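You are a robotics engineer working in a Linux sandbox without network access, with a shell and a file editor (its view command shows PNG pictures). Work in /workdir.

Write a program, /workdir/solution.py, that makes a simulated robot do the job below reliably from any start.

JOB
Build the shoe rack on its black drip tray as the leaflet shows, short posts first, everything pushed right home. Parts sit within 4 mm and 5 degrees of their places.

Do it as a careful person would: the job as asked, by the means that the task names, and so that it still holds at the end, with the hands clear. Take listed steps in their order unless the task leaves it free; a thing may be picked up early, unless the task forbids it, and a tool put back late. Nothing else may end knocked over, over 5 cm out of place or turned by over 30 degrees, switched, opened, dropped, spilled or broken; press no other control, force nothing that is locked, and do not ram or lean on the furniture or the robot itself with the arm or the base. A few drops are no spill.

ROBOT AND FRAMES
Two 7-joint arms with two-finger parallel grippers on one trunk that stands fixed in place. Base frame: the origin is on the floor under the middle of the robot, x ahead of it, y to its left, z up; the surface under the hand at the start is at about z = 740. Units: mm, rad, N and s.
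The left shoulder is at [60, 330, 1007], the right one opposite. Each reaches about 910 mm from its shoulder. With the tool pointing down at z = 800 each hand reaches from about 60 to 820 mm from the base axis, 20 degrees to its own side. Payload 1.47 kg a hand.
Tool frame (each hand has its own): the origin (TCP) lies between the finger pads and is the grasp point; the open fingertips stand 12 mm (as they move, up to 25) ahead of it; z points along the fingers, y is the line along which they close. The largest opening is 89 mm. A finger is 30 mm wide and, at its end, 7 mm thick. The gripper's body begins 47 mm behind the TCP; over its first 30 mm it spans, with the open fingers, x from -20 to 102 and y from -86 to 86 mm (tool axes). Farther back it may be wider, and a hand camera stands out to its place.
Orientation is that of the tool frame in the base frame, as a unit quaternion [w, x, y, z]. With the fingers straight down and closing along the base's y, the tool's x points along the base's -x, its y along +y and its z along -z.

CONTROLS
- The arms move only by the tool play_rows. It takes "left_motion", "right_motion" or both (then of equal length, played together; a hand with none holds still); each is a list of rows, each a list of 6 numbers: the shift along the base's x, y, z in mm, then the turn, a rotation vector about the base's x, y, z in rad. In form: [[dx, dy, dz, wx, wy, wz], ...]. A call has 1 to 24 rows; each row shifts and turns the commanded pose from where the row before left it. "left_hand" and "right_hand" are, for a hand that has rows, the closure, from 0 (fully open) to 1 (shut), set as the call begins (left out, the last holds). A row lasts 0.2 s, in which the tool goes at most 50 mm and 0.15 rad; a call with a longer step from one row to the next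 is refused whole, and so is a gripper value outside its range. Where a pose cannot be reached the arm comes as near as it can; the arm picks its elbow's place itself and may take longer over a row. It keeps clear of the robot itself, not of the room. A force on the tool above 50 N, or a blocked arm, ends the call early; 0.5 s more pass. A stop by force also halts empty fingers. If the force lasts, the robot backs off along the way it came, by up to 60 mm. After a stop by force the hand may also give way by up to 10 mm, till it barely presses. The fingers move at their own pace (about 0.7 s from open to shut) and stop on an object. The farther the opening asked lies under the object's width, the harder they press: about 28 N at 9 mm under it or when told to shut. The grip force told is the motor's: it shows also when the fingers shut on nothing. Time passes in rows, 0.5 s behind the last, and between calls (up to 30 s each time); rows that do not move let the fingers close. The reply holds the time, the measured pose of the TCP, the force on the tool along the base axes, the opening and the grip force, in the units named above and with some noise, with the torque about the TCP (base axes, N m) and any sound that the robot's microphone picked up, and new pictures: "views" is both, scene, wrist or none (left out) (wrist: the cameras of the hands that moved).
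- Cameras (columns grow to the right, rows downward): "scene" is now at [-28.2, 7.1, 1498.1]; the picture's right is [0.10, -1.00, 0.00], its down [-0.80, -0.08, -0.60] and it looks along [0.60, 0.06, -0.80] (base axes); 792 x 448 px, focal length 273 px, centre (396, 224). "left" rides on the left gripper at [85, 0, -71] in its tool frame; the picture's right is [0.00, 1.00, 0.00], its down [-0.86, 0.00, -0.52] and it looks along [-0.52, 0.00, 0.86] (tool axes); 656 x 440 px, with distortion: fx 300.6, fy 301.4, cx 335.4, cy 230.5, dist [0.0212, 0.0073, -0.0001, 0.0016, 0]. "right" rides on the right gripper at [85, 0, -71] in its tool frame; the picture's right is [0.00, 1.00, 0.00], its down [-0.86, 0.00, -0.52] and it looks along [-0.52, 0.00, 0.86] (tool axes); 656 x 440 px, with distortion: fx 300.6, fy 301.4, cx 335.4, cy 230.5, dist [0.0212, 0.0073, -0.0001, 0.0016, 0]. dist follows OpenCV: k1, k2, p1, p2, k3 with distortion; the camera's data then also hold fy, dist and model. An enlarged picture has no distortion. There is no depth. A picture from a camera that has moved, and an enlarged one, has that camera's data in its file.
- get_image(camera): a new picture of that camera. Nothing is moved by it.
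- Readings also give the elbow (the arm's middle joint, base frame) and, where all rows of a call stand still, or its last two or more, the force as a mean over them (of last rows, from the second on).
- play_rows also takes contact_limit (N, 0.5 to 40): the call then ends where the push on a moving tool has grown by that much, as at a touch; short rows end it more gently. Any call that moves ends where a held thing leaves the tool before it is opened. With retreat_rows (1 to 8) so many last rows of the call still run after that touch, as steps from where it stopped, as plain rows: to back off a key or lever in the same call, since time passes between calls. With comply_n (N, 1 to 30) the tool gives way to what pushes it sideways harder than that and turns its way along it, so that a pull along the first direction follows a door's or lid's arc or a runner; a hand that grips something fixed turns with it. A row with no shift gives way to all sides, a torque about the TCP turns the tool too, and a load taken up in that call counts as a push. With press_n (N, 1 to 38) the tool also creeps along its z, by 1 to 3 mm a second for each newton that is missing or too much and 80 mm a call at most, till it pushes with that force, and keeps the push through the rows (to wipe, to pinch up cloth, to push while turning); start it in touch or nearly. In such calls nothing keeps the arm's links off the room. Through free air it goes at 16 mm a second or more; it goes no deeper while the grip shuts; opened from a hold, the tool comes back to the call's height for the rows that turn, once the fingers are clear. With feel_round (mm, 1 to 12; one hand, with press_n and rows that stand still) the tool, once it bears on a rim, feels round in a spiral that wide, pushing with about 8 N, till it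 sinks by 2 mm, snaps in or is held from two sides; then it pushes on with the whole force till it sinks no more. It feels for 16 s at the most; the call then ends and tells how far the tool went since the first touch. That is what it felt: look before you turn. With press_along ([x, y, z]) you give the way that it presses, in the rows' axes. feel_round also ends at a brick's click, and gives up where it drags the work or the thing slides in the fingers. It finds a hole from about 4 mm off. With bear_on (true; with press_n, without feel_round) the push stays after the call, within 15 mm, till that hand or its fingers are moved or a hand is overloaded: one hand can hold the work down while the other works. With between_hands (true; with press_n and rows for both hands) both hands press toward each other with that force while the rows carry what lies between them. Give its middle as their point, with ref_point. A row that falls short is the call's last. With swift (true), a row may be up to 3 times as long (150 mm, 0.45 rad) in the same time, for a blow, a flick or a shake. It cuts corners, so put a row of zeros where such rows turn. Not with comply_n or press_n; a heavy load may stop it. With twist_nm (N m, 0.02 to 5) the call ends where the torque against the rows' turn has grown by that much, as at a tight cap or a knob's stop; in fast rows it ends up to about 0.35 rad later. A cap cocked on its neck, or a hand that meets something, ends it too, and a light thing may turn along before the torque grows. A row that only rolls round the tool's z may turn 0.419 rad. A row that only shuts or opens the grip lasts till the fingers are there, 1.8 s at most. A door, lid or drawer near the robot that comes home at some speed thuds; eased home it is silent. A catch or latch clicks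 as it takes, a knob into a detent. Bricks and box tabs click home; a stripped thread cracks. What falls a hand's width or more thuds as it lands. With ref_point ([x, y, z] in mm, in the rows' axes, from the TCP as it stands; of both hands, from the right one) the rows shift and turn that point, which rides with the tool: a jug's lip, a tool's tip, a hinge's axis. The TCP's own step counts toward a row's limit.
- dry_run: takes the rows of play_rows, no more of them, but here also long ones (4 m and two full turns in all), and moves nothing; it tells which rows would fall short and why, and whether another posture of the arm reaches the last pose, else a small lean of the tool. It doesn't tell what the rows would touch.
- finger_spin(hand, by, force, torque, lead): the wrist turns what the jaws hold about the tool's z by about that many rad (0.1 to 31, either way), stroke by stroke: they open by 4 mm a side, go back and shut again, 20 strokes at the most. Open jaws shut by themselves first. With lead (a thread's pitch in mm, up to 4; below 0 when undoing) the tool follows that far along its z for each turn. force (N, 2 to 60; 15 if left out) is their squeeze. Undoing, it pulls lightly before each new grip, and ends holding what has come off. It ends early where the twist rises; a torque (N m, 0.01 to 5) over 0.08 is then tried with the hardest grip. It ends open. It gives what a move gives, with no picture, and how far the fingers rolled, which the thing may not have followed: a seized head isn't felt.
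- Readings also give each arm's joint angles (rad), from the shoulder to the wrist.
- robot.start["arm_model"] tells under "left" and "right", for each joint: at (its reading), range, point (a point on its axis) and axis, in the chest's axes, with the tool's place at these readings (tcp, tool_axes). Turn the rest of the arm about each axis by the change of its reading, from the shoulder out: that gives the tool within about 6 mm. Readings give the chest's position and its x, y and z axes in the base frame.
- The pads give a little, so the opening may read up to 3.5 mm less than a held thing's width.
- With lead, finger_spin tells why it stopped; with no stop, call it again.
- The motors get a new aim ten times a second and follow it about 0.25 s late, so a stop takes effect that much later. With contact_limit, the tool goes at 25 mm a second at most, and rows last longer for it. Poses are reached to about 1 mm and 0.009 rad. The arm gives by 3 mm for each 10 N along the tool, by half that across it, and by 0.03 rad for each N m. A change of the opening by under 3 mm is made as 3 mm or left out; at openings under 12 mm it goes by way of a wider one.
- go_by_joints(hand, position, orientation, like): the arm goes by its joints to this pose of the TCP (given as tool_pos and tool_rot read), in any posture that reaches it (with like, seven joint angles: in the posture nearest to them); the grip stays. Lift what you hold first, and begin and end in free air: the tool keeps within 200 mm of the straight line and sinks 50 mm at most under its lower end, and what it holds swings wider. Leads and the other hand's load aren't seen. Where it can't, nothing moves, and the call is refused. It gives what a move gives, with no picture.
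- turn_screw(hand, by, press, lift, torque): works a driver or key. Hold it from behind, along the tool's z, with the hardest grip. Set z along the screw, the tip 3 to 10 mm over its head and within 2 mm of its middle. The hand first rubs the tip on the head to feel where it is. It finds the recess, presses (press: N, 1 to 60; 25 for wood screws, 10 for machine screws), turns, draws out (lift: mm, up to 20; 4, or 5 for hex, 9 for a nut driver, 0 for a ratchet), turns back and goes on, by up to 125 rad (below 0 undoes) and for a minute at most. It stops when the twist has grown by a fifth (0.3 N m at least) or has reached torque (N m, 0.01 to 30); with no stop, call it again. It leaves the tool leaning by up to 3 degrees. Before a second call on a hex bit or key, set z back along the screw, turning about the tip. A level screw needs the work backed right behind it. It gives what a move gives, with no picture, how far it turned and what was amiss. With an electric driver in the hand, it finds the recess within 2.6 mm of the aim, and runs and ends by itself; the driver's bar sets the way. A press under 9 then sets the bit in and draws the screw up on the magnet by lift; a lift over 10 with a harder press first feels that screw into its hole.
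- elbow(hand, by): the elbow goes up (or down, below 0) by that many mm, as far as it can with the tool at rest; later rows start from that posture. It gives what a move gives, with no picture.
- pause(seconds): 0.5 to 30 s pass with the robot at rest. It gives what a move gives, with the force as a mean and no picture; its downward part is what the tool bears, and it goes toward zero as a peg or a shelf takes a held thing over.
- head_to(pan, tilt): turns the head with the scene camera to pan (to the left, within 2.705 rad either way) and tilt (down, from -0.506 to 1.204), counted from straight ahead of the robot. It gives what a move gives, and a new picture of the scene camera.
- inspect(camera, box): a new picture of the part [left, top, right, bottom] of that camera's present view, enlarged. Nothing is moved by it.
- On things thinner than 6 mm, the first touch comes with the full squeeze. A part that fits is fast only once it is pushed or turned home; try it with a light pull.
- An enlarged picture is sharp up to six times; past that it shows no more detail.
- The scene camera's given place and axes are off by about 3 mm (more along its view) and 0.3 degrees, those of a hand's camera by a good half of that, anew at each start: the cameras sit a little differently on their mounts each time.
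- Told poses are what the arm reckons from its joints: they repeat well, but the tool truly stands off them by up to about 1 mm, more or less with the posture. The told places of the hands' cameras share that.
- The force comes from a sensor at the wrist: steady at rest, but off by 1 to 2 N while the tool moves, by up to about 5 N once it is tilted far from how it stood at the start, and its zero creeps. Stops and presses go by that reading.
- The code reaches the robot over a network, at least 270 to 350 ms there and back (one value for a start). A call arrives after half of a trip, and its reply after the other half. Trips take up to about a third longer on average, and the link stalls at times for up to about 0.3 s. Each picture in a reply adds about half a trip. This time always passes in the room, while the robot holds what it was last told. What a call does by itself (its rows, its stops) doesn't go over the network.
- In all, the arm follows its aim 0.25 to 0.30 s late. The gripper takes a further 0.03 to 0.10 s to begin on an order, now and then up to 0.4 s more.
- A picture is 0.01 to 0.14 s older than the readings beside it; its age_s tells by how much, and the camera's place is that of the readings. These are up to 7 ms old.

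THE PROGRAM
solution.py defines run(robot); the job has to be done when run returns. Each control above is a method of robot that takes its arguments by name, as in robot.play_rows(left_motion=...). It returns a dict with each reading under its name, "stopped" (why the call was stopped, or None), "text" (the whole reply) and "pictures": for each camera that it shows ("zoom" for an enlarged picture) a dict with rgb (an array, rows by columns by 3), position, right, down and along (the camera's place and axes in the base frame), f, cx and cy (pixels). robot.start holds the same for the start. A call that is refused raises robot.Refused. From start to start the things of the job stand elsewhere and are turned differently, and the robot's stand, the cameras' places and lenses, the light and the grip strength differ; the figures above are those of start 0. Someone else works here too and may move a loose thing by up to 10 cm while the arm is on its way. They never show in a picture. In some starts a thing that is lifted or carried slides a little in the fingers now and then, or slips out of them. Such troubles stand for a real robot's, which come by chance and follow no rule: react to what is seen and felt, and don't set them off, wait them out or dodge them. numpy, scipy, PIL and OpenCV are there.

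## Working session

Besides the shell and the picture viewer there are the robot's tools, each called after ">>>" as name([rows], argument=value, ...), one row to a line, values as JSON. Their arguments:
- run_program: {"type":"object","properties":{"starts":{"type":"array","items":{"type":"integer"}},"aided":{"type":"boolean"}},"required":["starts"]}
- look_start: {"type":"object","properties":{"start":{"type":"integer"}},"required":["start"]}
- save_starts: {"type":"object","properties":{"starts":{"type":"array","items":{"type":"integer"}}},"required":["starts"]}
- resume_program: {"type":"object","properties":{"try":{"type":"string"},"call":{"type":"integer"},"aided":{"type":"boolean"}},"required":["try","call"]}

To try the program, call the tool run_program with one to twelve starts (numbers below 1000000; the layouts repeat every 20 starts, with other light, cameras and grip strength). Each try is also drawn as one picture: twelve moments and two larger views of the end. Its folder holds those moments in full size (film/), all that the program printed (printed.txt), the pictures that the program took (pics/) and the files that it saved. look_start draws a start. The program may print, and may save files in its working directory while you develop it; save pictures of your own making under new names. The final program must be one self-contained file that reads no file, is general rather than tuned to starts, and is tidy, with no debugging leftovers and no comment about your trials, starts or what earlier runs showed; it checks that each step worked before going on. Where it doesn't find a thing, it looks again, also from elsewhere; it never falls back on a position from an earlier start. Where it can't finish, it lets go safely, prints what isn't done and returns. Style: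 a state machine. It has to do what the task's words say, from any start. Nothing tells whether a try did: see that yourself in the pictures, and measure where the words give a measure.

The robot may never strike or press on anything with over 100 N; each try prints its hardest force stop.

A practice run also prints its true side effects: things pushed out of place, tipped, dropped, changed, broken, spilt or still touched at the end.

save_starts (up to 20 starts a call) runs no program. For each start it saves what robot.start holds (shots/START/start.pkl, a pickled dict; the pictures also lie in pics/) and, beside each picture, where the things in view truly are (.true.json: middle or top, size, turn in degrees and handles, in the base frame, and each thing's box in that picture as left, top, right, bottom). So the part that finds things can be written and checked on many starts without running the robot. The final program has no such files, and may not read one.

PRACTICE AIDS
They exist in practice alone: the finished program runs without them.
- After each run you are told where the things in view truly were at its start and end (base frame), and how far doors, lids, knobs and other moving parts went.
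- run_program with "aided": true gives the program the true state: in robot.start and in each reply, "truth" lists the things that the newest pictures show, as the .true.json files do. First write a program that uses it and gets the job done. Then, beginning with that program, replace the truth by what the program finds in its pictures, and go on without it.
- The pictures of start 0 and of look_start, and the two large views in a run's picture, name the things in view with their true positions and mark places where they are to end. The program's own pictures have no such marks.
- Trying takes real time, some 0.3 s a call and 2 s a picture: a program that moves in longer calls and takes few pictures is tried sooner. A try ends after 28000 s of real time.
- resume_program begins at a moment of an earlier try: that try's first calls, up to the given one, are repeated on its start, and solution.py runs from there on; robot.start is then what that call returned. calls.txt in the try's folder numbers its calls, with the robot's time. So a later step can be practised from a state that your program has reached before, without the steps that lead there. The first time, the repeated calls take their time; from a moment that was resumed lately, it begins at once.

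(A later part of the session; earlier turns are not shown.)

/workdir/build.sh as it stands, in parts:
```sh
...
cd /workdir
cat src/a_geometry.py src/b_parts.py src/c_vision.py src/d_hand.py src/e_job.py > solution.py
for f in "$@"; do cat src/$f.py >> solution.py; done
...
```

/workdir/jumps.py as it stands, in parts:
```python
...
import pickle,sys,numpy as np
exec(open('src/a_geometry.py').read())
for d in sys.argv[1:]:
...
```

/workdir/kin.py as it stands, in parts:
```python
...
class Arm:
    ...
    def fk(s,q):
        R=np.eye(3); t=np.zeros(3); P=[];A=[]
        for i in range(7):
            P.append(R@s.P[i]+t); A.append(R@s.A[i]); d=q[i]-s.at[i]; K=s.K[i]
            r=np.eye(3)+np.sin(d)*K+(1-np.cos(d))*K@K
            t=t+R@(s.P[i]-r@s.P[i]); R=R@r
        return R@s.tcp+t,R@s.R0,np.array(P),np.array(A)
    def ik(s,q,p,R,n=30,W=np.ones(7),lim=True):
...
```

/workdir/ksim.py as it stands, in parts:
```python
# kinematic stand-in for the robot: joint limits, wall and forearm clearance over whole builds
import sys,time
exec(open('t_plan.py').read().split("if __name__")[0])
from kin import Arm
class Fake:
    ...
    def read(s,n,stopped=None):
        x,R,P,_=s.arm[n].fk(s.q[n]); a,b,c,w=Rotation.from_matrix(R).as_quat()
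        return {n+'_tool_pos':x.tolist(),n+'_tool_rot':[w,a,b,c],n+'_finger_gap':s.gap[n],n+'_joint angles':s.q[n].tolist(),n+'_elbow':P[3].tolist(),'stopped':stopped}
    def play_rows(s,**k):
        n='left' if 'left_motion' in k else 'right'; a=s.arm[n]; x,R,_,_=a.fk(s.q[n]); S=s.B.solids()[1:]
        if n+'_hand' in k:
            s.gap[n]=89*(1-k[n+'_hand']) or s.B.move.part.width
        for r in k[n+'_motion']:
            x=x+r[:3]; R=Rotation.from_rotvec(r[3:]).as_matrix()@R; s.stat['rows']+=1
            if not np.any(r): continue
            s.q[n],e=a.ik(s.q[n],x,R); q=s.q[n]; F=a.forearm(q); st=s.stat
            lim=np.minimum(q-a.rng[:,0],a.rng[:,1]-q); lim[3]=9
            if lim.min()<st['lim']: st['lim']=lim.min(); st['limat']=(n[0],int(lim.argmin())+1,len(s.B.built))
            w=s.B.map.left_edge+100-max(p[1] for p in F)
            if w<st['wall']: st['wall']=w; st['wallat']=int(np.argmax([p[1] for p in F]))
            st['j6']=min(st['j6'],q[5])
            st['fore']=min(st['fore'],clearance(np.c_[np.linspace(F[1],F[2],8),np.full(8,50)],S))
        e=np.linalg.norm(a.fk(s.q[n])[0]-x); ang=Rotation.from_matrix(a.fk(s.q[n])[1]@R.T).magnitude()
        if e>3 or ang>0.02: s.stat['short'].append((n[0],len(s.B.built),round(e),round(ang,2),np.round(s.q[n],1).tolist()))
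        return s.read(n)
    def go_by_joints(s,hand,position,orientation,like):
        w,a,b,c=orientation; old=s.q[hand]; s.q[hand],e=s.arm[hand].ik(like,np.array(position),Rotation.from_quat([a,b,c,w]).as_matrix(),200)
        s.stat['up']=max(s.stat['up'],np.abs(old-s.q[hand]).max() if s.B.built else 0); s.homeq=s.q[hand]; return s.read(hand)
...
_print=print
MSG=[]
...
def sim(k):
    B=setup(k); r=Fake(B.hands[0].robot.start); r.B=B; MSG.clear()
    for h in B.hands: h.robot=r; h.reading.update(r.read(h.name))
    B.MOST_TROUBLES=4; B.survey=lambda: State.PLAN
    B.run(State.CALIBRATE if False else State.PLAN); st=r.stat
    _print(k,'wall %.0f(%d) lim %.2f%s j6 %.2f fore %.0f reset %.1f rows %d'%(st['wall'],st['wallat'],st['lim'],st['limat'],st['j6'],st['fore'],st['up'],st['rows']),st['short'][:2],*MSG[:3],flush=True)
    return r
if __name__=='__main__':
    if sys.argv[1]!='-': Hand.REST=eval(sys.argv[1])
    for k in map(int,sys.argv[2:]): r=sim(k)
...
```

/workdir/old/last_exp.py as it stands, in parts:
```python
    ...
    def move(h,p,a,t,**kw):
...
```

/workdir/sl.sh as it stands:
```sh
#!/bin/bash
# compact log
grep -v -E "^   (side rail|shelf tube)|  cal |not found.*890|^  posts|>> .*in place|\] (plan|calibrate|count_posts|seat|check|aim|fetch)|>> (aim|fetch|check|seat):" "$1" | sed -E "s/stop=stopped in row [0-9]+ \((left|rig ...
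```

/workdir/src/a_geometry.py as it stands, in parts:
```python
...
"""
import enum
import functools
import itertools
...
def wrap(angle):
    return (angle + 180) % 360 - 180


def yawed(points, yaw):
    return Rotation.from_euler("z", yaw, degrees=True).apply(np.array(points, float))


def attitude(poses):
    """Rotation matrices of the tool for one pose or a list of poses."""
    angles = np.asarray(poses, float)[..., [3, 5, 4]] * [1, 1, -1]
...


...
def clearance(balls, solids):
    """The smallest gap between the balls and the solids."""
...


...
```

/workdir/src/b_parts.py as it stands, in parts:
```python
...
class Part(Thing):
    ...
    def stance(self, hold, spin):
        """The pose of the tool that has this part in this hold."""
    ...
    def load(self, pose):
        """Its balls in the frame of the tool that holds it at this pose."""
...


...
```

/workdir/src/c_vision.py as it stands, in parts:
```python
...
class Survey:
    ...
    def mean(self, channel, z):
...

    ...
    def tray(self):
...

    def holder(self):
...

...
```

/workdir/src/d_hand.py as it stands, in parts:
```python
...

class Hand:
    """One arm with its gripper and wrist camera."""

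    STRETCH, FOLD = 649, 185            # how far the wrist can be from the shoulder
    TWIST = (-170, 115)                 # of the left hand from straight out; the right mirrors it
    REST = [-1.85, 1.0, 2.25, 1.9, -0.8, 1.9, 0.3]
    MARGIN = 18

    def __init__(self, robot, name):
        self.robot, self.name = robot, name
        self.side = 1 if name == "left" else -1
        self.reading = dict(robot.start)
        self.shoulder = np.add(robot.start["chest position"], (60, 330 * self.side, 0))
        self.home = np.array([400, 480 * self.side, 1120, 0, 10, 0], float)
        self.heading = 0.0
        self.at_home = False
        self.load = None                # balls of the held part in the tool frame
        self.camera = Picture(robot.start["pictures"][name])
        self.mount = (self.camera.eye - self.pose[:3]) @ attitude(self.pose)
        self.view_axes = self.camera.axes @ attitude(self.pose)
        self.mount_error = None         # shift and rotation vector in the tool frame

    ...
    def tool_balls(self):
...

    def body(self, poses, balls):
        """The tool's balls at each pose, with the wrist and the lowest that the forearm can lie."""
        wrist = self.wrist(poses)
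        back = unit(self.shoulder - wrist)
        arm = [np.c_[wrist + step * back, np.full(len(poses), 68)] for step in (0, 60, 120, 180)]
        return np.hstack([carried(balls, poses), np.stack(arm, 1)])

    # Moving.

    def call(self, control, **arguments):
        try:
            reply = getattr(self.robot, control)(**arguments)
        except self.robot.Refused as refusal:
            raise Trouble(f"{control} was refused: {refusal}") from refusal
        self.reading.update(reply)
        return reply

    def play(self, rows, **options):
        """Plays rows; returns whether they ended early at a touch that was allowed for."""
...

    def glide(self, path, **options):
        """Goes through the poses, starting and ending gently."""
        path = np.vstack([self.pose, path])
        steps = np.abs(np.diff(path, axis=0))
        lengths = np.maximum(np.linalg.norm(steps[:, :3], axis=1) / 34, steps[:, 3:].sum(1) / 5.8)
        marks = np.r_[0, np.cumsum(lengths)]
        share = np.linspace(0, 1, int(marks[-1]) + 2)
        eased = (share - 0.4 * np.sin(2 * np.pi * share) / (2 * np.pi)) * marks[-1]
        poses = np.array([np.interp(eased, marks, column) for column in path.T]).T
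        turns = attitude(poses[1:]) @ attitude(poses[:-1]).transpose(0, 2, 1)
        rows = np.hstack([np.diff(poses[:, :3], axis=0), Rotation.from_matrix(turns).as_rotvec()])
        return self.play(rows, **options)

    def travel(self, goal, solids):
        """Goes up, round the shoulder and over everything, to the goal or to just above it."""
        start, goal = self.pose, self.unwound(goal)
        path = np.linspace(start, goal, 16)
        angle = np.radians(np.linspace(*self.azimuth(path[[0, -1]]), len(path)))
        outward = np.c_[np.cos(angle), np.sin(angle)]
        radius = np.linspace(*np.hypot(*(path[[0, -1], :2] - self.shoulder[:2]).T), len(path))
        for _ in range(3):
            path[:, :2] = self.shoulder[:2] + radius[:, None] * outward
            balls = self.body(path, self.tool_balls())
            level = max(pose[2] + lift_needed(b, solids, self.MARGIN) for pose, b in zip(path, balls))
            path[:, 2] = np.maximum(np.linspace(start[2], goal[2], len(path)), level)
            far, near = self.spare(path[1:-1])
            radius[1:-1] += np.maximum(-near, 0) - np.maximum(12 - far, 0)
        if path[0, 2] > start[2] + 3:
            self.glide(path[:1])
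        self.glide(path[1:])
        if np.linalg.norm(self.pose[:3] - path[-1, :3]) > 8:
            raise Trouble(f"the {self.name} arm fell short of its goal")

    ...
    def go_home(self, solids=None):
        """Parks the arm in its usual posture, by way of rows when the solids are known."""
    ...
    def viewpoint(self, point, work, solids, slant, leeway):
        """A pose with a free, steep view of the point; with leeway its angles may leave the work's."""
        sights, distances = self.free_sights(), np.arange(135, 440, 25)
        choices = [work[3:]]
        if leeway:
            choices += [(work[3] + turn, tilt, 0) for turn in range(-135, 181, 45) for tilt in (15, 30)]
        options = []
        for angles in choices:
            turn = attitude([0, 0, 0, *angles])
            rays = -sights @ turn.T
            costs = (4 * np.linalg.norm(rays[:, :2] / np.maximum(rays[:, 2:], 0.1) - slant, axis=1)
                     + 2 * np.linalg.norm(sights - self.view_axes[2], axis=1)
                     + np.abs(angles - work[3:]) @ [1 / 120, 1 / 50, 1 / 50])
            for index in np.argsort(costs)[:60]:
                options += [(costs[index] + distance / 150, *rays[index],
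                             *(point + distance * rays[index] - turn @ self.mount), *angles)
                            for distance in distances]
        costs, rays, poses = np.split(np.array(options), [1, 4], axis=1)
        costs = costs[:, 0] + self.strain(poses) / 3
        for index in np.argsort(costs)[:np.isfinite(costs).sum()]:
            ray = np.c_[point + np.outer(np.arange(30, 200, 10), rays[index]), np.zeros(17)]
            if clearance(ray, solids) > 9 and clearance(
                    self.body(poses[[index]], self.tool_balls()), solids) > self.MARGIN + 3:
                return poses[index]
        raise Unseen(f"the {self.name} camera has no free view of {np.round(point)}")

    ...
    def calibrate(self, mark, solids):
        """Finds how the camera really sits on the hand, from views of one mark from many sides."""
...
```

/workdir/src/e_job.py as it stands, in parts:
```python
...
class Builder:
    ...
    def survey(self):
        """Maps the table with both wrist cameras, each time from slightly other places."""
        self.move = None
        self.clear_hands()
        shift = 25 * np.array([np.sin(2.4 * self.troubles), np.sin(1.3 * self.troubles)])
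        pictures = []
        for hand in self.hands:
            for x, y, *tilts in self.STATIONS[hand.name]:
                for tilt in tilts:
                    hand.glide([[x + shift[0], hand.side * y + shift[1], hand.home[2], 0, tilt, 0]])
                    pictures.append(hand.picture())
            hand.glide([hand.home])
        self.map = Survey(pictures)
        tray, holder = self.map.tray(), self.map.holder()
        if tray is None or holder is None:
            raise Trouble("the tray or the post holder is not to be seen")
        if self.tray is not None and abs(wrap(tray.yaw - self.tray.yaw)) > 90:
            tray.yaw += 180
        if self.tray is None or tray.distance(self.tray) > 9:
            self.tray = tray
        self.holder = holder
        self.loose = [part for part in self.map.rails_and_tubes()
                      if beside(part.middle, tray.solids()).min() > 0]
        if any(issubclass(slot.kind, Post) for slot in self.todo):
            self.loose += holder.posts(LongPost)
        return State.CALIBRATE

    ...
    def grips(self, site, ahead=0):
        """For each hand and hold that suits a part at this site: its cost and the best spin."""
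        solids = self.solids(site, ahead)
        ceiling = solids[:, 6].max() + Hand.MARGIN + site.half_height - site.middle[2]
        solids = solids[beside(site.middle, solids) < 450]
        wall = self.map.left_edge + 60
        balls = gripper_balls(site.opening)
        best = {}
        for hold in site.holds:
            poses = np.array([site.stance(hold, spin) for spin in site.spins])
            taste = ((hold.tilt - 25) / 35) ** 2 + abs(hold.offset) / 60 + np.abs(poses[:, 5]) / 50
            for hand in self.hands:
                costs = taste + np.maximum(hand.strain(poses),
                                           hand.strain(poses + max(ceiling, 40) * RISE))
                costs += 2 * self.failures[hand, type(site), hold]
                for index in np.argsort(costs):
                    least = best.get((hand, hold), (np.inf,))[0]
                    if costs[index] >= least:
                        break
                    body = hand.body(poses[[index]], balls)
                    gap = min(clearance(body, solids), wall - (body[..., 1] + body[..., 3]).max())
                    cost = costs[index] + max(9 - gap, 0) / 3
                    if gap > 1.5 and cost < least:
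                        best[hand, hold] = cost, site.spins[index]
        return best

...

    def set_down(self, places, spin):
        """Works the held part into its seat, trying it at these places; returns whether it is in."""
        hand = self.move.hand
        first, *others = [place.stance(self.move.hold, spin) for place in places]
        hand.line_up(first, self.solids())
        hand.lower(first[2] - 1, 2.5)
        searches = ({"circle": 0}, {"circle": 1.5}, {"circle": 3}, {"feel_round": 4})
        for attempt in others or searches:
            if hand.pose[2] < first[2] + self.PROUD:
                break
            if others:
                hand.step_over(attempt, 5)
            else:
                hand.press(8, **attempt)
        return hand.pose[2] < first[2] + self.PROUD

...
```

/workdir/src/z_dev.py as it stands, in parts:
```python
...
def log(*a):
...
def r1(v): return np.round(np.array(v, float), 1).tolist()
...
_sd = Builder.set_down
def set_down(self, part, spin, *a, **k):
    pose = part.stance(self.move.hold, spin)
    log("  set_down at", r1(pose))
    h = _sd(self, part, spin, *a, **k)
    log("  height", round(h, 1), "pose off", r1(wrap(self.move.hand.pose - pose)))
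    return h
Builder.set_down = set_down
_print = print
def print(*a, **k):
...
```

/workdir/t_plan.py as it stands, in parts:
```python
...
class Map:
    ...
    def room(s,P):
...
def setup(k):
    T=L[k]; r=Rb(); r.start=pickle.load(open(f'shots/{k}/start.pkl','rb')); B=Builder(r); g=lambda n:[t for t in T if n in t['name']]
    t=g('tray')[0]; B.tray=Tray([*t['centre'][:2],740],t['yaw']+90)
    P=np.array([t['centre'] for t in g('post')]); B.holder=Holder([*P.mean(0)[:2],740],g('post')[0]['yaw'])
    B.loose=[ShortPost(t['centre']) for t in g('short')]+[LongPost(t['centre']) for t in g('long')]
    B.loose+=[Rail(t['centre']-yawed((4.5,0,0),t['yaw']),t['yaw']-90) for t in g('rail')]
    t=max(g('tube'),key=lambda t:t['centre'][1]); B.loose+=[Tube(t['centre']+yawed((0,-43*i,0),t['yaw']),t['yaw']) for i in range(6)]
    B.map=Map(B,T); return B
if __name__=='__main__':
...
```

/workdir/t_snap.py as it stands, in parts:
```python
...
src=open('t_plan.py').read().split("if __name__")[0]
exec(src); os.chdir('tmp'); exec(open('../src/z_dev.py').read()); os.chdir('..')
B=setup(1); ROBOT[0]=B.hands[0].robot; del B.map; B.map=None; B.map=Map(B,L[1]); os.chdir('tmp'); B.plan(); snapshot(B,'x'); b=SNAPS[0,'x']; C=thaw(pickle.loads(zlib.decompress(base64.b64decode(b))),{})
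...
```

```bash
cd /workdir; python3 - <<'E'
s=open('src/z_dev.py').read()
a=s.index('def set_down(self, part'); b=s.index('Builder.set_down = set_down')
s=s[:a]+'''def set_down(self, places, spin):
    pose = places[0].stance(self.move.hold, spin)
    log("  set_down at", r1(pose), "shifts", [r1(yawed(p.middle - self.move.goal.middle, -self.tray.yaw)[:2]) for p in places[:4]], "yaw", round(wrap(places[0].yaw - self.move.goal.yaw), 1))
    ok = _sd(self, places, spin)
    log("  height", round(self.move.hand.pose[2] - pose[2], 1), "pose off", r1(wrap(self.move.hand.pose - pose)))
    return ok
'''+s[b:]
open('src/z_dev.py','w').write(s)
E
wc -l src/z_dev.py; cp -r src old/src_017pre
python3 - <<'E'
import pickle,numpy as np
from kin import Arm
for k in (0,10):
    st=pickle.load(open(f'shots/{k}/start.pkl','rb'))
    for n in('left','right'):
        a=Arm(st,n); x,R,P,A=a.fk(np.zeros(7)); 
        if k==0: print(n,'rng',a.rng.round(2).tolist()); print(P.round().tolist()); print(A.round(2).tolist())
        x,R,P,A=a.fk(np.array([-1.85,1.0,2.25,1.9,-0.8,1.9,0.3])); print(k,n,x.round(),R[:,2].round(2),R[:,0].round(2),P[3].round(), np.round(st[n+'_joint angles'],2), st['chest position'])
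E
```

```text
147 src/z_dev.py
left rng [[-3.05, 3.05], [-2.02, 2.06], [-3.05, 3.05], [-0.05, 3.16], [-3.05, 3.05], [-1.66, 3.11], [-3.05, 3.05]]
[[60.0, 330.0, 1007.0], [60.0, 330.0, 1007.0], [60.0, 330.0, 1300.0], [112.0, 330.0, 1300.0], [35.0, 330.0, 1642.0], [35.0, 330.0, 1642.0], [-41.0, 330.0, 1739.0]]
[[0.0, 0.0, -1.0], [-0.0, 1.0, 0.0], [-0.0, 0.0, -1.0], [-0.0, 1.0, -0.0], [-0.0, -0.0, -1.0], [-0.0, 1.0, 0.0], [-0.0, 0.0, -1.0]]
0 left [ 413.  471. 1111.] [ 0.01  0.03 -1.  ] [ 1.   -0.09  0.01] [  36.  561. 1193.] [ 0.68 -0.27 -0.24  2.01 -0.07  1.4  -2.68] [-0.1, 0.1, 1006.8]
right rng [[-3.05, 3.05], [-2.02, 2.06], [-3.05, 3.05], [-0.05, 3.16], [-3.05, 3.05], [-1.66, 3.11], [-3.05, 3.05]]
[[60.0, -330.0, 1007.0], [60.0, -330.0, 1007.0], [60.0, -330.0, 1300.0], [112.0, -330.0, 1300.0], [35.0, -330.0, 1642.0], [35.0, -330.0, 1642.0], [-41.0, -330.0, 1739.0]]
[[0.0, 0.0, 1.0], [-0.0, 1.0, 0.0], [0.0, -0.0, 1.0], [0.0, 1.0, -0.0], [0.0, 0.0, 1.0], [-0.0, 1.0, -0.0], [0.0, 0.0, 1.0]]
0 right [ 413. -470. 1111.] [ 0.01 -0.03 -1.  ] [1.   0.09 0.01] [  36. -561. 1193.] [ 1.39 -0.6  -0.83  2.19 -0.44  1.4  -2.41] [-0.1, 0.1, 1006.8]
10 left [ 413.  471. 1111.] [ 0.01  0.03 -1.  ] [ 1.   -0.09  0.01] [  36.  561. 1193.] [ 0.57 -0.15  0.13  1.94  0.02  1.35 -2.44] [-0.1, 0.1, 1007.0]
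10 right [ 413. -470. 1111.] [ 0.01 -0.03 -1.  ] [1.   0.09 0.01] [  36. -561. 1193.] [-1.47 -0.21  1.22  2.05  0.22  1.17  2.8 ] [-0.1, 0.1, 1007.0]
```

```bash
cd /workdir; python3 - <<'E'
s=open('ksim.py').read()
s=s.replace("    B.MOST_TROUBLES=4;","""    for h in B.hands: h.go_home()
    for h in B.hands:
        for x,y,*tilts in B.STATIONS[h.name]:
            for t in tilts: h.glide([[x,h.side*y,h.home[2],0,t,0]])
        h.glide([h.home])
    B.calibrate()
    B.MOST_TROUBLES=4;""")
s=s.replace("st['j6']=min(st['j6'],q[5])","st['j6']=min(st['j6'],q[5]); st['dq']=max(st.get('dq',0),np.abs(q-q0).max())")
s=s.replace("s.q[n],e=a.ik(s.q[n],x,R);","q0=s.q[n]; s.q[n],e=a.ik(s.q[n],x,R);")
s=s.replace("rows %d'%(","dq %.2f rows %d'%(").replace("st['up'],st['rows'])","st['up'],st['dq'],st['rows'])")
s=s.replace("Hand.REST=eval(sys.argv[1])","exec(sys.argv[1])")
open('ksim.py','w').write(s)
E
C='Hand.REST=[-0.45,-0.5,0,1.9,0,1.6,-0.4];Hand.TWIST=(-145,145)'
(OMP_NUM_THREADS=1 python3 ksim.py "$C" 0 1 2 3 4 5 6 7 8 9 > tmp/kC1.txt 2>&1 &  OMP_NUM_THREADS=1 python3 ksim.py "$C" 10 11 12 13 14 15 16 17 18 19 > tmp/kC2.txt 2>&1; wait); cat tmp/kC1.txt tmp/kC2.txt | cut -c1-230
```

```text
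0 wall 123(1) lim 0.00('r', 3, 7) j6 -0.35 fore 33 reset 2.8 dq 1.18 rows 2373 [('r', 7, 10, 0.02, [-2.9, -0.6, 3.1, 2.0, 0.2, 0.1, -0.1]), ('r', 7, 10, 0.02, [-2.9, -0.6, 3.1, 2.0, 0.2, 0.1, -0.1])] fetch: the right arm fell shor
1 wall 69(1) lim 0.00('r', 1, 8) j6 -1.66 fore 21 reset 2.9 dq 0.61 rows 2005 [('r', 8, 5, 0.01, [3.1, -1.0, -2.1, 1.4, -0.7, 0.9, -0.5]), ('l', 13, 14, 0.77, [0.5, 1.2, 2.0, 0.4, 1.6, -1.7, -3.1])] aim: the left arm fell short of
2 wall 134(1) lim 0.31('l', 1, 6) j6 -0.24 fore 58 reset 2.6 dq 0.90 rows 2423 []
3 wall 198(2) lim 0.00('r', 1, 15) j6 -1.66 fore 72 reset 3.0 dq 1.12 rows 2787 [('r', 15, 13, 0.02, [3.1, -0.9, -2.0, 1.2, -0.4, 1.2, -0.7]), ('r', 17, 90, 0.13, [3.1, -1.0, -1.6, 1.2, -1.1, 1.5, 0.4])] aim: the right arm fell sh
4 wall 107(1) lim 0.00('r', 3, 6) j6 -0.26 fore 38 reset 2.8 dq 0.67 rows 2385 [('r', 6, 21, 0.03, [-2.9, -0.5, 3.1, 2.1, 0.1, 0.0, -0.1]), ('r', 7, 22, 0.04, [-2.9, -0.5, 3.1, 2.1, 0.1, 0.0, -0.1])] fetch: the right arm fell shor
5 wall 227(2) lim 0.00('r', 6, 17) j6 -1.66 fore 35 reset 2.6 dq 2.58 rows 2658 [('r', 17, 8, 0.01, [0.2, 1.2, 0.1, 0.3, 0.0, 1.2, 0.2]), ('r', 17, 332, 2.12, [-0.4, 2.0, -0.1, -0.1, -0.4, 3.1, -0.9])] fetch: the right arm fell sh
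6 wall 151(1) lim 0.00('l', 1, 7) j6 -1.66 fore 19 reset 3.0 dq 1.08 rows 2982 [('r', 17, 155, 0.22, [3.1, -1.1, -1.6, 1.3, -1.0, 1.2, -0.2]), ('r', 17, 17, 0.23, [2.9, -1.4, -0.9, 1.5, 1.8, -1.7, -3.1])] aim: the right arm fell s
7 wall 137(2) lim 0.00('r', 3, 8) j6 -0.93 fore 56 reset 2.8 dq 0.83 rows 1773 [('r', 8, 6, 0.01, [-3.1, -0.4, 3.0, 2.3, -0.7, -0.3, 0.9]), ('r', 8, 42, 0.12, [-3.1, -0.2, 3.1, 2.4, -0.0, -0.1, 0.2])] plan: neither hand can bring 
8 wall 213(2) lim 0.00('r', 3, 6) j6 -0.39 fore 40 reset 2.7 dq 0.95 rows 2639 [('r', 8, 47, 0.07, [3.1, -1.3, -1.7, 1.4, -1.1, 1.1, -0.2]), ('r', 8, 20, 0.03, [3.1, -1.1, -1.9, 1.5, -0.9, 0.8, -0.3])] aim: the right arm fell shor
9 wall 211(2) lim 0.00('r', 7, 8) j6 -1.66 fore 52 reset 3.0 dq 1.34 rows 2501 [('r', 8, 0, 0.28, [-0.4, 1.7, 2.1, 1.7, 1.6, -1.6, -3.1]), ('r', 8, 67, 1.06, [0.0, 1.5, 2.0, 0.5, 1.6, -1.6, -3.0])] aim: the right arm fell short of
home [-0.42 -0.48 -0.03  2.1   0.06  1.36 -0.46] [ -21.  295. 1291.]
10 wall 170(2) lim 0.00('r', 3, 0) j6 -1.66 fore 87 reset 3.0 dq 1.86 rows 2858 [('r', 7, 20, 0.74, [2.6, -1.8, -1.0, 1.5, 1.7, -1.7, -3.1]), ('r', 8, 145, 0.18, [3.1, -1.4, -1.6, 0.9, -1.6, 1.1, 0.3])] aim: the right arm fell sho
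11 wall 185(2) lim 0.00('r', 1, 8) j6 -0.23 fore 56 reset 2.6 dq 0.69 rows 2412 []
12 wall 176(1) lim 0.00('r', 3, 0) j6 -0.39 fore 71 reset 2.8 dq 0.46 rows 1881 [] plan: neither hand can bring a side rail to its place plan: neither hand can bring a side rail to its place plan: neither hand can bring a side rai
Traceback (most recent call last):
  File "/workdir/ksim.py", line 56, in <module>
    for k in map(int,sys.argv[2:]): r=sim(k)
                                      ~~~^^^
  File "/workdir/ksim.py", line 49, in sim
    B.calibrate()
    ~~~~~~~~~~~^^
  File "<string>", line 861, in calibrate
  File "<string>", line 727, in calibrate
  File "/workdir/ksim.py", line 34, in fake_sight
    self.travel(self.viewpoint(mark.point,work,solids,slant,leeway),solids)
    ~~~~~~~~~~~^^^^^^^^^^^^^^^^^^^^^^^^^^^^^^^^^^^^^^^^^^^^^^^^^^^^^^^^^^^^
  File "<string>", line 597, in travel
Trouble: the right arm fell short of its goal
```

```bash
cd /workdir; python3 - <<'E'
s=open('src/d_hand.py').read()
old=s[s.index("    def glide(self, path"):s.index("    def travel(self")]
new='''    def rows_through(self, path):
        """Rows that lead through the poses, starting and ending gently."""
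        path = np.vstack([self.pose, path])
        steps = np.abs(np.diff(path, axis=0))
        lengths = np.maximum(np.linalg.norm(steps[:, :3], axis=1) / 34, steps[:, 3:].sum(1) / 5.8)
        marks = np.r_[0, np.cumsum(lengths)]
        share = np.linspace(0, 1, int(marks[-1]) + 2)
        eased = (share - 0.4 * np.sin(2 * np.pi * share) / (2 * np.pi)) * marks[-1]
        poses = np.array([np.interp(eased, marks, column) for column in path.T]).T
        turns = attitude(poses[1:]) @ attitude(poses[:-1]).transpose(0, 2, 1)
        return np.hstack([np.diff(poses[:, :3], axis=0), Rotation.from_matrix(turns).as_rotvec()])

    def glide(self, path):
        self.play(self.rows_through(path))

    def elbow_swing(self, rows):
        """How far out the elbow gets in these rows, as the joints take the shortest way."""
        model = self.robot.start["arm_model"][self.name]
        points, axes = np.vstack([model["point"], model["tcp"]]), np.array(model["axis"])
        turns, swings = np.subtract(self.reading[f"{self.name}_joint angles"], model["at"]), []
        for row in (*rows, np.zeros(6)):
            for joint, angle in enumerate(turns):
                turn = Rotation.from_rotvec(angle * axes[joint])
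                points[joint:] = points[joint] + turn.apply(points[joint:] - points[joint])
                axes[joint:] = turn.apply(axes[joint:])
            swings.append(self.side * (points[3, 1] - points[1, 1]))
            turns = np.linalg.pinv(np.hstack([np.cross(axes, points[7] - points[:7]), axes]).T) @ row
        return max(swings[1:])

    def tuck_elbow(self, path):
        """Raises the elbow till it will keep off a wall beside the table all along the path."""
        for _ in range(8):
            if self.elbow_swing(self.rows_through(path)) < self.ELBOW_ROOM:
                return
            self.call("elbow", hand=self.name, by=20)

'''
s=s.replace(old,new)
s=s.replace("""            self.glide(path[:1])
        self.glide(path[1:])
""","""            self.glide(path[:1])
        self.tuck_elbow([*path[1:], goal])
        self.glide(path[1:])
""")
s=s.replace("    MARGIN = 18\n","    ELBOW_ROOM = 262                    # outward from the shoulder\n    MARGIN = 18\n")
open('src/d_hand.py','w').write(s)
s=open('ksim.py').read()
s=s.replace("    def go_by_joints(","""    def elbow(s,hand,by):
        a=s.arm[hand]; q=s.q[hand]; x,R,P,A=a.fk(q); z0=P[3,2]; s.stat['el']=s.stat.get('el',0)+1
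        for _ in range(200):
            x_,R_,P,A=a.fk(q); n=np.linalg.svd(np.vstack([np.cross(A,x_-P).T/300,A.T]))[2][-1]
            dz=a.fk(q+0.01*n)[2][3,2]-P[3,2]
            if dz*by<0: n=-n
            if abs(dz)<0.03 or abs(P[3,2]-z0)>=abs(by): break
            q,_=a.ik(q+0.02*n,x,R)
        s.q[hand]=q; return s.read(hand)
    def go_by_joints(""")
s=s.replace("dq %.2f rows","el %d dq %.2f rows").replace("st['up'],st['dq']","st['up'],st.get('el',0),st['dq']")
s=s.replace("st['short'][:2],*MSG[:3]","str(st['short'][:1])[:80],*[m[:50] for m in MSG[:2]]")
open('ksim.py','w').write(s)
open('kall.sh','w').write('''#!/bin/bash
export OMP_NUM_THREADS=1
python3 ksim.py "$1" 0 1 2 3 4 5 6 7 8 9 > tmp/k1.txt 2>&1 & python3 ksim.py "$1" 10 11 12 13 14 15 16 17 18 19 > tmp/k2.txt 2>&1; wait
cat tmp/k1.txt tmp/k2.txt | grep -v home | cut -c1-200
''')
E
chmod +x kall.sh; ./kall.sh -
```

```text
0 wall 118(1) lim 0.32('l', 1, 10) j6 0.05 fore 62 reset 1.8 el 50 dq 0.41 rows 2428 []
1 wall 65(1) lim 0.00('l', 1, 5) j6 -1.41 fore 34 reset 2.2 el 28 dq 1.00 rows 891 [('l', 6, 11, 0.04, [-1.0, 0.1, 0.6, 1.5, -3.1, -1.4, 2.7])] fetch: the left arm fell short of its goal fetch: the le
2 wall 143(1) lim 0.00('l', 5, 14) j6 -1.42 fore 23 reset 3.2 el 41 dq 0.83 rows 2551 [('l', 14, 9, 0.04, [0.1, -0.0, -0.1, 1.9, -3.1, -0.9, 3.0])] seat: the left arm fell short of its goal
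3 wall 48(1) lim 0.05('l', 2, 13) j6 -0.17 fore 77 reset 2.4 el 90 dq 0.50 rows 2379 []
4 wall 95(1) lim 0.31('r', 1, 16) j6 -0.47 fore 70 reset 0.4 el 57 dq 0.48 rows 2448 []
5 wall 131(1) lim 0.44('l', 2, 0) j6 0.43 fore 54 reset 0.5 el 33 dq 0.47 rows 2593 [('r', 17, 13, 0.0, [0.0, 1.2, 1.0, 0.4, -0.9, 1.2, 0.3])] fetch: the right arm fell short of its goal
6 wall 164(2) lim 0.31('r', 1, 7) j6 -0.48 fore 63 reset 2.4 el 53 dq 0.52 rows 2434 []
7 wall 172(2) lim 0.31('l', 1, 10) j6 0.34 fore -19 reset 1.8 el 35 dq 0.52 rows 2360 []
8 wall 99(1) lim 0.13('l', 7, 0) j6 0.35 fore 74 reset 0.5 el 39 dq 0.34 rows 2413 []
9 wall 152(2) lim 0.34('l', 1, 0) j6 -0.39 fore 67 reset 0.5 el 43 dq 0.58 rows 2199 []
10 wall 69(1) lim 0.23('r', 2, 15) j6 -0.20 fore 71 reset 2.6 el 64 dq 0.91 rows 2526 []
11 wall 74(1) lim 0.31('r', 1, 7) j6 -0.11 fore 71 reset 2.2 el 46 dq 0.44 rows 2419 []
12 wall 69(1) lim 0.44('l', 2, 0) j6 0.13 fore 66 reset 0.4 el 45 dq 0.43 rows 2567 []
13 wall 73(1) lim 0.09('l', 3, 0) j6 -0.08 fore 72 reset 2.4 el 74 dq 0.76 rows 2239 []
14 wall 69(1) lim 0.00('r', 1, 18) j6 -0.15 fore 68 reset 3.1 el 73 dq 0.59 rows 2397 [('r', 18, 43, 0.06, [3.1, -0.9, -1.8, 1.4, -0.7, 1.1, -0.3])]
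15 wall 44(2) lim 0.00('r', 3, 8) j6 -0.52 fore 65 reset 2.0 el 44 dq 1.31 rows 2371 [('r', 8, 5, 0.01, [-3.0, -0.5, 3.1, 2.0, -0.2, 0.1, 0.3])]
16 wall 153(1) lim 0.20('l', 1, 16) j6 -0.22 fore 50 reset 2.7 el 47 dq 1.07 rows 2416 []
17 wall 6(2) lim 0.00('l', 3, 6) j6 -0.24 fore 29 reset 3.2 el 73 dq 0.62 rows 2937 [('r', 17, 160, 0.24, [3.1, -1.0, -1.6, 1.2, -1.1, 1.5, 0.4])] aim: the right arm fell short of its goal aim: the ri
18 wall 134(2) lim 0.44('l', 2, 0) j6 0.31 fore 79 reset 0.4 el 31 dq 0.37 rows 2294 []
19 wall 25(2) lim 0.00('l', 3, 14) j6 0.08 fore 67 reset 2.6 el 93 dq 0.52 rows 2318 []
```

```bash
cd /workdir; python3 - <<'E'
s=open('src/d_hand.py').read()
old=s[s.index("    def elbow_swing(self"):s.index("    def travel(self")]
new='''    def set_elbow(self, path):
        """Raises or lowers the elbow so that the arm stays at ease all along the path."""
        rows = self.rows_through(path)
        arm = Linkage(self.robot.start, self.name, self.reading[f"{self.name}_joint angles"])
        options = [(arm.unease(rows, self.wall), 0.0)]
        for way in (1, -1) if options[0][0] > 0.2 else ():
            options += [(other.unease(rows, self.wall) + 0.04 * step, other.elbow[2] - arm.elbow[2])
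                        for step, other in enumerate(arm.swivelled(way), 2)]
        by = min(options)[1]
        if abs(by) > 3:
            self.call("elbow", hand=self.name, by=float(by))

'''
s=s.replace(old,new)
s=s.replace("self.tuck_elbow(","self.set_elbow(").replace("    ELBOW_ROOM = 262                    # outward from the shoulder\n","")
s=s.replace('''class Hand:
''','''class Linkage:
    """An arm's joints at some angles. The arm follows a row with the least turn of them."""

    def __init__(self, start, name, angles):
        model = start["arm_model"][name]
        self.angles, self.axes = np.array(model["at"]), np.array(model["axis"])
        self.points = np.vstack([model["point"], model["tcp"]]) + start["chest position"]
        self.limits = np.array(model["range"]).T
        self.turn(angles - self.angles)

    @property
    def elbow(self):
        return self.points[3]

    def turn(self, turns):
        self.angles = self.angles + turns
        self.points, self.axes = self.points.copy(), self.axes.copy()
        for joint, angle in enumerate(turns):
            turn, pivot = cv2.Rodrigues(angle * self.axes[joint])[0], self.points[joint]
            self.points[joint:] = pivot + (self.points[joint:] - pivot) @ turn.T
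            self.axes[joint:] = self.axes[joint:] @ turn.T

    def jacobian(self):
        return np.hstack([np.cross(self.axes, self.points[7] - self.points[:7]), self.axes]).T

    def swivelled(self, way):
        """Yields the arm with its elbow ever higher (way 1) or lower (-1) and the tool at rest."""
        arm = copy.copy(self)
        for _ in range(10):
            idle = np.linalg.svd(arm.jacobian())[2][-1]
            climb = idle[:2] @ np.cross(arm.axes[:2], arm.elbow - arm.points[1])[:, 2]
            if abs(climb) < 10:
                return
            arm.turn(0.16 * way * np.sign(climb) * idle)
            yield copy.copy(arm)

    def unease(self, rows, wall):
        """How near the rows bring the arm to its limits, to lined-up joints and to the wall."""
        arm, worst = copy.copy(self), 0.0
        for row in rows:
            arm.turn(np.linalg.pinv(arm.jacobian()) @ row)
            play = np.delete(np.abs(arm.limits.mean(0) - arm.angles) - np.ptp(arm.limits, axis=0) / 2, 3)
            worst = np.maximum(worst, [*(1 + play / 0.4), 1 - arm.angles[1] / 0.6,
                                       0.6 - arm.angles[5], (arm.elbow[1] + 110 - wall) / 20,
                                       (arm.points[1, 2] - arm.elbow[2]) / 60])
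        return (worst**2).sum()


class Hand:
''')
s=s.replace("        self.heading = 0.0\n","        self.wall = 690                 # y that no part of the arm is to pass\n        self.heading = 0.0\n")
s=s.replace('''    # Moving.
''','''    def overhang(self, body):
        """How far a body reaches past the wall at each of its poses."""
        return (body[..., 1] + body[..., 3]).max(-1) - self.wall

    # Moving.
''')
s=s.replace('''        for _ in range(3):
            path[:, :2] = self.shoulder[:2] + radius[:, None] * outward
''','''        dodge = np.zeros((len(path), 2))
        for _ in range(3):
            path[:, :2] = self.shoulder[:2] + radius[:, None] * outward - dodge
''')
s=s.replace('''np.maximum(12 - far, 0)
''','''np.maximum(12 - far, 0)
            dodge[1:-1, 1] += np.maximum(self.overhang(balls[1:-1]), 0)
''')
s=s.replace('''            if clearance(ray, solids) > 9 and clearance(
                    self.body(poses[[index]], self.tool_balls()), solids) > self.MARGIN + 3:
                return poses[index]
''','''            if clearance(ray, solids) > 9:
                body = self.body(poses[[index]], self.tool_balls())
                if self.overhang(body) < 0 and clearance(body, solids) > self.MARGIN + 3:
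                    return poses[index]
''')
open('src/d_hand.py','w').write(s)
s=open('src/a_geometry.py').read()
s=s.replace("import enum\n","import copy\nimport enum\n"); open('src/a_geometry.py','w').write(s)
s=open('src/e_job.py').read()
s=s.replace("        wall = self.map.left_edge + 60\n","")
s=s.replace("gap = min(clearance(body, solids), wall - (body[..., 1] + body[..., 3]).max())","gap = min(clearance(body, solids), -hand.overhang(body)[0])")
s=s.replace("        tray, holder = self.map.tray(), self.map.holder()\n","        self.hands[0].wall = self.map.left_edge + 60\n        tray, holder = self.map.tray(), self.map.holder()\n")
open('src/e_job.py','w').write(s)
s=open('t_plan.py').read()
s=s.replace("B.map=Map(B,T); return B","B.map=Map(B,T); B.hands[0].wall=B.map.left_edge+60; return B"); open('t_plan.py','w').write(s)
E
./kall.sh -
```

```text
0 wall 82(1) lim 0.42('l', 7, 13) j6 0.62 fore 59 reset 0.2 el 9 dq 0.24 rows 2428 []
1 wall 57(1) lim 0.00('r', 1, 17) j6 -0.15 fore 74 reset 0.3 el 23 dq 0.46 rows 2380 [('r', 17, 5, 0.01, [-3.1, -0.3, 2.9, 2.4, -1.0, -0.1, 1.0])]
2 wall 111(1) lim 0.36('l', 2, 6) j6 0.09 fore -5 reset 0.4 el 9 dq 0.33 rows 2444 []
3 wall 69(1) lim 0.19('l', 1, 13) j6 0.46 fore 78 reset 0.3 el 28 dq 0.31 rows 2380 []
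4 wall 78(1) lim 0.44('l', 2, 0) j6 0.57 fore 68 reset 0.2 el 11 dq 0.22 rows 2448 []
5 wall 99(1) lim 0.44('l', 2, 0) j6 0.61 fore 54 reset 0.3 el 4 dq 0.34 rows 2592 [('r', 17, 13, 0.0, [0.0, 1.2, 1.0, 0.4, -0.9, 1.2, 0.3])] fetch: the right arm fell short of its goal
6 wall 126(1) lim 0.37('l', 1, 14) j6 0.60 fore 30 reset 0.2 el 9 dq 0.26 rows 2434 []
7 wall 161(2) lim 0.43('r', 2, 0) j6 0.56 fore -19 reset 0.3 el 3 dq 0.27 rows 2359 []
8 wall 80(1) lim 0.33('l', 7, 13) j6 0.60 fore 73 reset 0.3 el 9 dq 0.26 rows 2413 []
9 wall 109(1) lim 0.44('l', 2, 0) j6 0.70 fore 66 reset 0.2 el 6 dq 0.27 rows 2198 []
10 wall 69(1) lim 0.34('r', 7, 6) j6 0.41 fore 71 reset 0.5 el 20 dq 0.28 rows 2526 []
11 wall 74(1) lim 0.44('l', 2, 0) j6 0.40 fore 71 reset 0.4 el 18 dq 0.28 rows 2419 []
12 wall 69(1) lim 0.41('r', 2, 13) j6 -0.00 fore 66 reset 0.3 el 19 dq 0.35 rows 2574 []
13 wall 71(1) lim 0.36('l', 3, 0) j6 0.31 fore 72 reset 0.3 el 16 dq 0.31 rows 2239 []
14 wall 69(1) lim 0.40('l', 3, 0) j6 -0.09 fore 68 reset 0.4 el 25 dq 0.31 rows 2406 []
15 wall 79(1) lim 0.42('r', 2, 7) j6 0.51 fore 63 reset 0.2 el 8 dq 0.24 rows 2383 []
16 wall 120(1) lim 0.25('l', 7, 13) j6 0.54 fore 37 reset 0.2 el 7 dq 0.27 rows 2416 []
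17 wall 57(1) lim 0.00('r', 1, 8) j6 -0.14 fore 70 reset 0.6 el 21 dq 0.46 rows 1806 [('l', 13, 26, 0.09, [-3.1, 1.4, 1.5, 2.7, -1.1, 1.1, -0.9])] fetch: the left arm fell short of its goal fetch: the
18 wall 119(1) lim 0.42('l', 2, 10) j6 0.57 fore 79 reset 0.2 el 2 dq 0.25 rows 2293 []
19 wall 64(1) lim 0.16('l', 1, 14) j6 0.28 fore 68 reset 0.3 el 29 dq 0.27 rows 2341 []
```

```bash
cd /workdir; python3 - <<'E'
s=open('src/d_hand.py').read()
old=s[s.index("    def set_elbow(self"):s.index("    def travel(self")]
new='''    def steer(self, path, onward, solids):
        """Glides along the path with the elbow set for it and for what follows; in legs if need be."""
        rows = self.rows_through([*path, *onward])
        arm = Linkage(self.robot.start, self.name, self.reading[f"{self.name}_joint angles"])
        options = [(arm.unease(rows, self.wall, solids), 0.0)]
        for way in (1, -1) if options[0][0] > 0.25 else ():
            options += [(other.unease(rows, self.wall, solids) + 0.04 * step,
                         other.elbow[2] - arm.elbow[2])
                        for step, other in enumerate(arm.swivelled(way), 2)]
        unease, by = min(options)
        if unease > 0.8 and len(rows) > 12 and len(path) > 4:
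            self.steer(path[:len(path) // 2], [], solids)
            self.steer(path[len(path) // 2:], onward, solids)
        else:
            if abs(by) > 3:
                self.call("elbow", hand=self.name, by=float(by))
            self.glide(path)

'''
s=s.replace(old,new)
s=s.replace("""        self.set_elbow([*path[1:], goal])
        self.glide(path[1:])
""","""        self.steer(path[1:], [goal], solids)
""")
old=s[s.index("    def unease(self"):s.index("class Hand:")]
new='''    def unease(self, rows, wall, solids):
        """How near the rows bring the arm to its limits, to lined-up joints and to the room."""
        arm, angles, forearm = copy.copy(self), [], []
        for row in rows:
            arm.turn(np.linalg.pinv(arm.jacobian()) @ row)
            angles.append(arm.angles)
            axis = arm.axes[4] * np.sign(arm.axes[4] @ (arm.elbow - arm.points[4]))
            forearm += [(*(arm.points[4] + step * axis), 50) for step in (85, 170, 255, 340)]
        least, most, forearm = np.min(angles, 0), np.max(angles, 0), np.array(forearm)
        play = np.delete(np.minimum(least - self.limits[0], self.limits[1] - most), 3)
        excess = [*(1 - play / 0.4), 1 - least[1] / 0.6, 0.6 - least[5],
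                  (forearm[:, 1].max() + 45 - wall) / 20, 2 - clearance(forearm, solids) / 20]
        return (np.maximum(excess, 0) ** 2).sum()


'''
s=s.replace(old,new)
open('src/d_hand.py','w').write(s)
s=open('ksim.py').read()
s=s.replace("st['fore']=min(st['fore'],clearance(np.c_[np.linspace(F[1],F[2],8),np.full(8,50)],S))",
"""c=clearance(np.c_[np.linspace(F[1],F[2],8),np.full(8,50)],S); st['fore']=min(st['fore'],c)
            if V and (c<15 or lim.min()<0.1): _print('  ',n,len(s.B.built),[f.name for f in traceback.extract_stack()][3:-2],'c',round(c),q.round(1),s.B.hands[n=='right'].pose.round())""")
s=s.replace("import sys,time","import sys,time,os,traceback\nV=os.environ.get('V')")
open('ksim.py','w').write(s)
E
export OMP_NUM_THREADS=1; (V=1 python3 ksim.py - 1 2 5 > tmp/k1.txt 2>&1 & V=1 python3 ksim.py - 7 17 19 > tmp/k2.txt 2>&1; wait); cat tmp/k1.txt tmp/k2.txt | uniq | cut -c1-200 | awk 'NR<=40'
```

```text
   right 17 ['fetch', 'look', 'fake_sight', 'travel', 'steer', 'steer', 'glide', 'play'] c 159 [-3.1 -0.3  2.9  2.4 -1.  -0.1  1. ] [ 431. -277.  804.  -47.   30.    0.]
   right 17 ['fetch', 'line_up', 'travel', 'glide', 'play'] c 136 [-3.1 -0.3  3.   2.4 -0.7 -0.1  0.7] [ 577. -301.  804.    2.   30.   -0.]
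   right 17 ['fetch', 'line_up', 'travel', 'steer', 'glide', 'play'] c 125 [-3.1 -0.2  3.1  2.5 -0.3 -0.1  0.3] [ 576. -288.  815.    3.   30.   -0.]
   right 17 ['fetch', 'line_up', 'travel', 'steer', 'glide', 'play'] c 118 [-3.  -0.1  3.1  2.6 -0.   0.1  0.1] [ 576. -288.  815.    3.   30.   -0.]
   right 17 ['fetch', 'line_up', 'travel', 'steer', 'glide', 'play'] c 129 [-3.  -0.   3.1  2.7 -0.   0.2  0.1] [ 576. -288.  815.    3.   30.   -0.]
   right 17 ['fetch', 'line_up', 'travel', 'steer', 'glide', 'play'] c 136 [-3.   0.   3.1  2.7 -0.   0.3  0.1] [ 576. -288.  815.    3.   30.   -0.]
   right 17 ['fetch', 'line_up', 'glide', 'play'] c 136 [-3.   0.   3.1  2.7 -0.   0.3  0.1] [ 457. -308.  815.    1.   12.    0.]
   right 17 ['fetch', 'lower', 'play'] c 133 [-3.   0.   3.1  2.7 -0.   0.3  0.1] [ 457. -308.  815.    1.   12.    0.]
   right 17 ['fetch', 'lower', 'play'] c 131 [-3.  -0.   3.1  2.7 -0.   0.2  0.1] [ 457. -308.  815.    1.   12.    0.]
   right 17 ['fetch', 'lower', 'play'] c 130 [-3.  -0.   3.1  2.7 -0.   0.2  0.1] [ 457. -308.  815.    1.   12.    0.]
   right 17 ['fetch', 'lower', 'play'] c 128 [-3.  -0.1  3.1  2.7 -0.   0.2  0.1] [ 457. -308.  815.    1.   12.    0.]
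   right 17 ['fetch', 'rise', 'glide', 'play'] c 129 [-3.  -0.1  3.1  2.7 -0.   0.2  0.1] [ 457. -308.  778.    1.   12.   -0.]
   right 17 ['aim', 'look', 'fake_sight', 'travel', 'glide', 'play'] c 133 [-3.   0.   3.   2.7 -0.   0.3  0.1] [ 457. -308.  785.    1.   12.   -0.]
   right 17 ['aim', 'look', 'fake_sight', 'travel', 'glide', 'play'] c 141 [-3.   0.1  3.   2.7 -0.   0.4  0.1] [ 457. -308.  785.    1.   12.   -0.]
   right 17 ['aim', 'look', 'fake_sight', 'travel', 'glide', 'play'] c 156 [-3.   0.2  3.   2.6 -0.1  0.5  0.1] [ 457. -308.  785.    1.   12.   -0.]
   right 17 ['aim', 'look', 'fake_sight', 'travel', 'glide', 'play'] c 180 [-3.   0.3  3.1  2.6 -0.1  0.6  0.1] [ 457. -308.  785.    1.   12.   -0.]
   right 17 ['aim', 'look', 'fake_sight', 'travel', 'glide', 'play'] c 208 [-3.   0.4  3.1  2.5 -0.1  0.8  0.1] [ 457. -308.  785.    1.   12.   -0.]
   right 17 ['aim', 'look', 'fake_sight', 'travel', 'glide', 'play'] c 235 [-3.   0.4  3.1  2.4 -0.1  0.9  0.1] [ 457. -308.  785.    1.   12.   -0.]
   right 17 ['aim', 'look', 'fake_sight', 'travel', 'glide', 'play'] c 256 [-3.   0.4  3.1  2.4 -0.1  1.   0.1] [ 457. -308.  785.    1.   12.   -0.]
   right 17 ['aim', 'look', 'fake_sight', 'travel', 'glide', 'play'] c 272 [-3.   0.4  3.1  2.3 -0.1  1.   0.1] [ 457. -308.  785.    1.   12.   -0.]
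   right 17 ['aim', 'look', 'fake_sight', 'travel', 'steer', 'steer', 'glide', 'play'] c 272 [-3.   0.5  3.   2.3 -0.1  1.   0. ] [ 4.570e+02 -3.080e+02  1.034e+03  1.000e+00  1.200e+01 -0.000e+00]
   right 17 ['aim', 'look', 'fake_sight', 'travel', 'steer', 'steer', 'glide', 'play'] c 271 [-2.9  0.5  3.   2.4 -0.   1.  -0. ] [ 4.570e+02 -3.080e+02  1.034e+03  1.000e+00  1.200e+01 -0.000e+00]
   right 17 ['aim', 'look', 'fake_sight', 'travel', 'steer', 'steer', 'glide', 'play'] c 271 [-2.9  0.5  3.   2.4 -0.   1.  -0.2] [ 4.570e+02 -3.080e+02  1.034e+03  1.000e+00  1.200e+01 -0.000e+00]
   right 17 ['aim', 'look', 'fake_sight', 'travel', 'steer', 'steer', 'glide', 'play'] c 271 [-2.9  0.5  3.   2.4 -0.   1.  -0.3] [ 4.570e+02 -3.080e+02  1.034e+03  1.000e+00  1.200e+01 -0.000e+00]
   right 17 ['aim', 'look', 'fake_sight', 'travel', 'steer', 'steer', 'glide', 'play'] c 271 [-2.8  0.5  3.   2.4  0.   1.  -0.4] [ 4.570e+02 -3.080e+02  1.034e+03  1.000e+00  1.200e+01 -0.000e+00]
   right 17 ['aim', 'look', 'fake_sight', 'travel', 'steer', 'steer', 'glide', 'play'] c 271 [-2.8  0.5  3.   2.4  0.   1.1 -0.5] [ 4.570e+02 -3.080e+02  1.034e+03  1.000e+00  1.200e+01 -0.000e+00]
1 wall 69(1) lim 0.00('r', 1, 17) j6 -0.15 fore 75 reset 0.2 el 21 dq 0.46 rows 2382 [('r', 17, 5, 0.01, [-3.1, -0.3, 2.9, 2.4, -1.0, -0.1, 1.0])]
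2 wall 111(1) lim 0.36('l', 2, 6) j6 0.09 fore 18 reset 0.4 el 9 dq 0.33 rows 2444 []
5 wall 96(1) lim 0.25('l', 2, 10) j6 0.61 fore 54 reset 0.3 el 1 dq 0.34 rows 2592 [('r', 17, 13, 0.0, [0.0, 1.2, 1.0, 0.4, -0.9, 1.2, 0.3])] fetch: the right arm fell short of its goal
home [-1.98  1.13  2.36  2.02 -0.84  1.81  0.38] [  -4.  573. 1166.]
   left 16 ['fetch', 'lower', 'play'] c 15 [ 0.8  0.8 -0.2  1.5 -0.4  0.2  1.1] [ 649. -153.  924.   -6.   37.  -12.]
   left 16 ['fetch', 'lower', 'play'] c 14 [ 0.8  0.9 -0.2  1.5 -0.4  0.2  1.1] [ 649. -153.  924.   -6.   37.  -12.]
   left 16 ['fetch', 'lower', 'play'] c 13 [ 0.8  0.9 -0.2  1.5 -0.4  0.2  1.1] [ 649. -153.  924.   -6.   37.  -12.]
   left 16 ['fetch', 'lower', 'play'] c 12 [ 0.8  0.9 -0.2  1.5 -0.4  0.2  1.1] [ 649. -153.  924.   -6.   37.  -12.]
   left 16 ['fetch', 'lower', 'play'] c 12 [ 0.9  0.9 -0.2  1.5 -0.4  0.2  1.1] [ 649. -153.  924.   -6.   37.  -12.]
   left 16 ['fetch', 'lower', 'play'] c 11 [ 0.9  0.9 -0.2  1.4 -0.4  0.2  1.2] [ 649. -153.  924.   -6.   37.  -12.]
   left 16 ['fetch', 'lower', 'play'] c 11 [ 0.9  1.  -0.2  1.4 -0.4  0.1  1.2] [ 649. -153.  924.   -6.   37.  -12.]
   left 16 ['fetch', 'rise', 'glide', 'play'] c 12 [ 0.8  0.9 -0.2  1.5 -0.4  0.2  1.1] [ 649. -153.  780.   -6.   37.  -12.]
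   left 16 ['fetch', 'rise', 'glide', 'play'] c 15 [ 0.8  0.8 -0.2  1.5 -0.4  0.2  1.1] [ 649. -153.  780.   -6.   37.  -12.]
7 wall 160(2) lim 0.24('l', 2, 10) j6 0.14 fore 11 reset 0.7 el 4 dq 0.28 rows 2360 []
```

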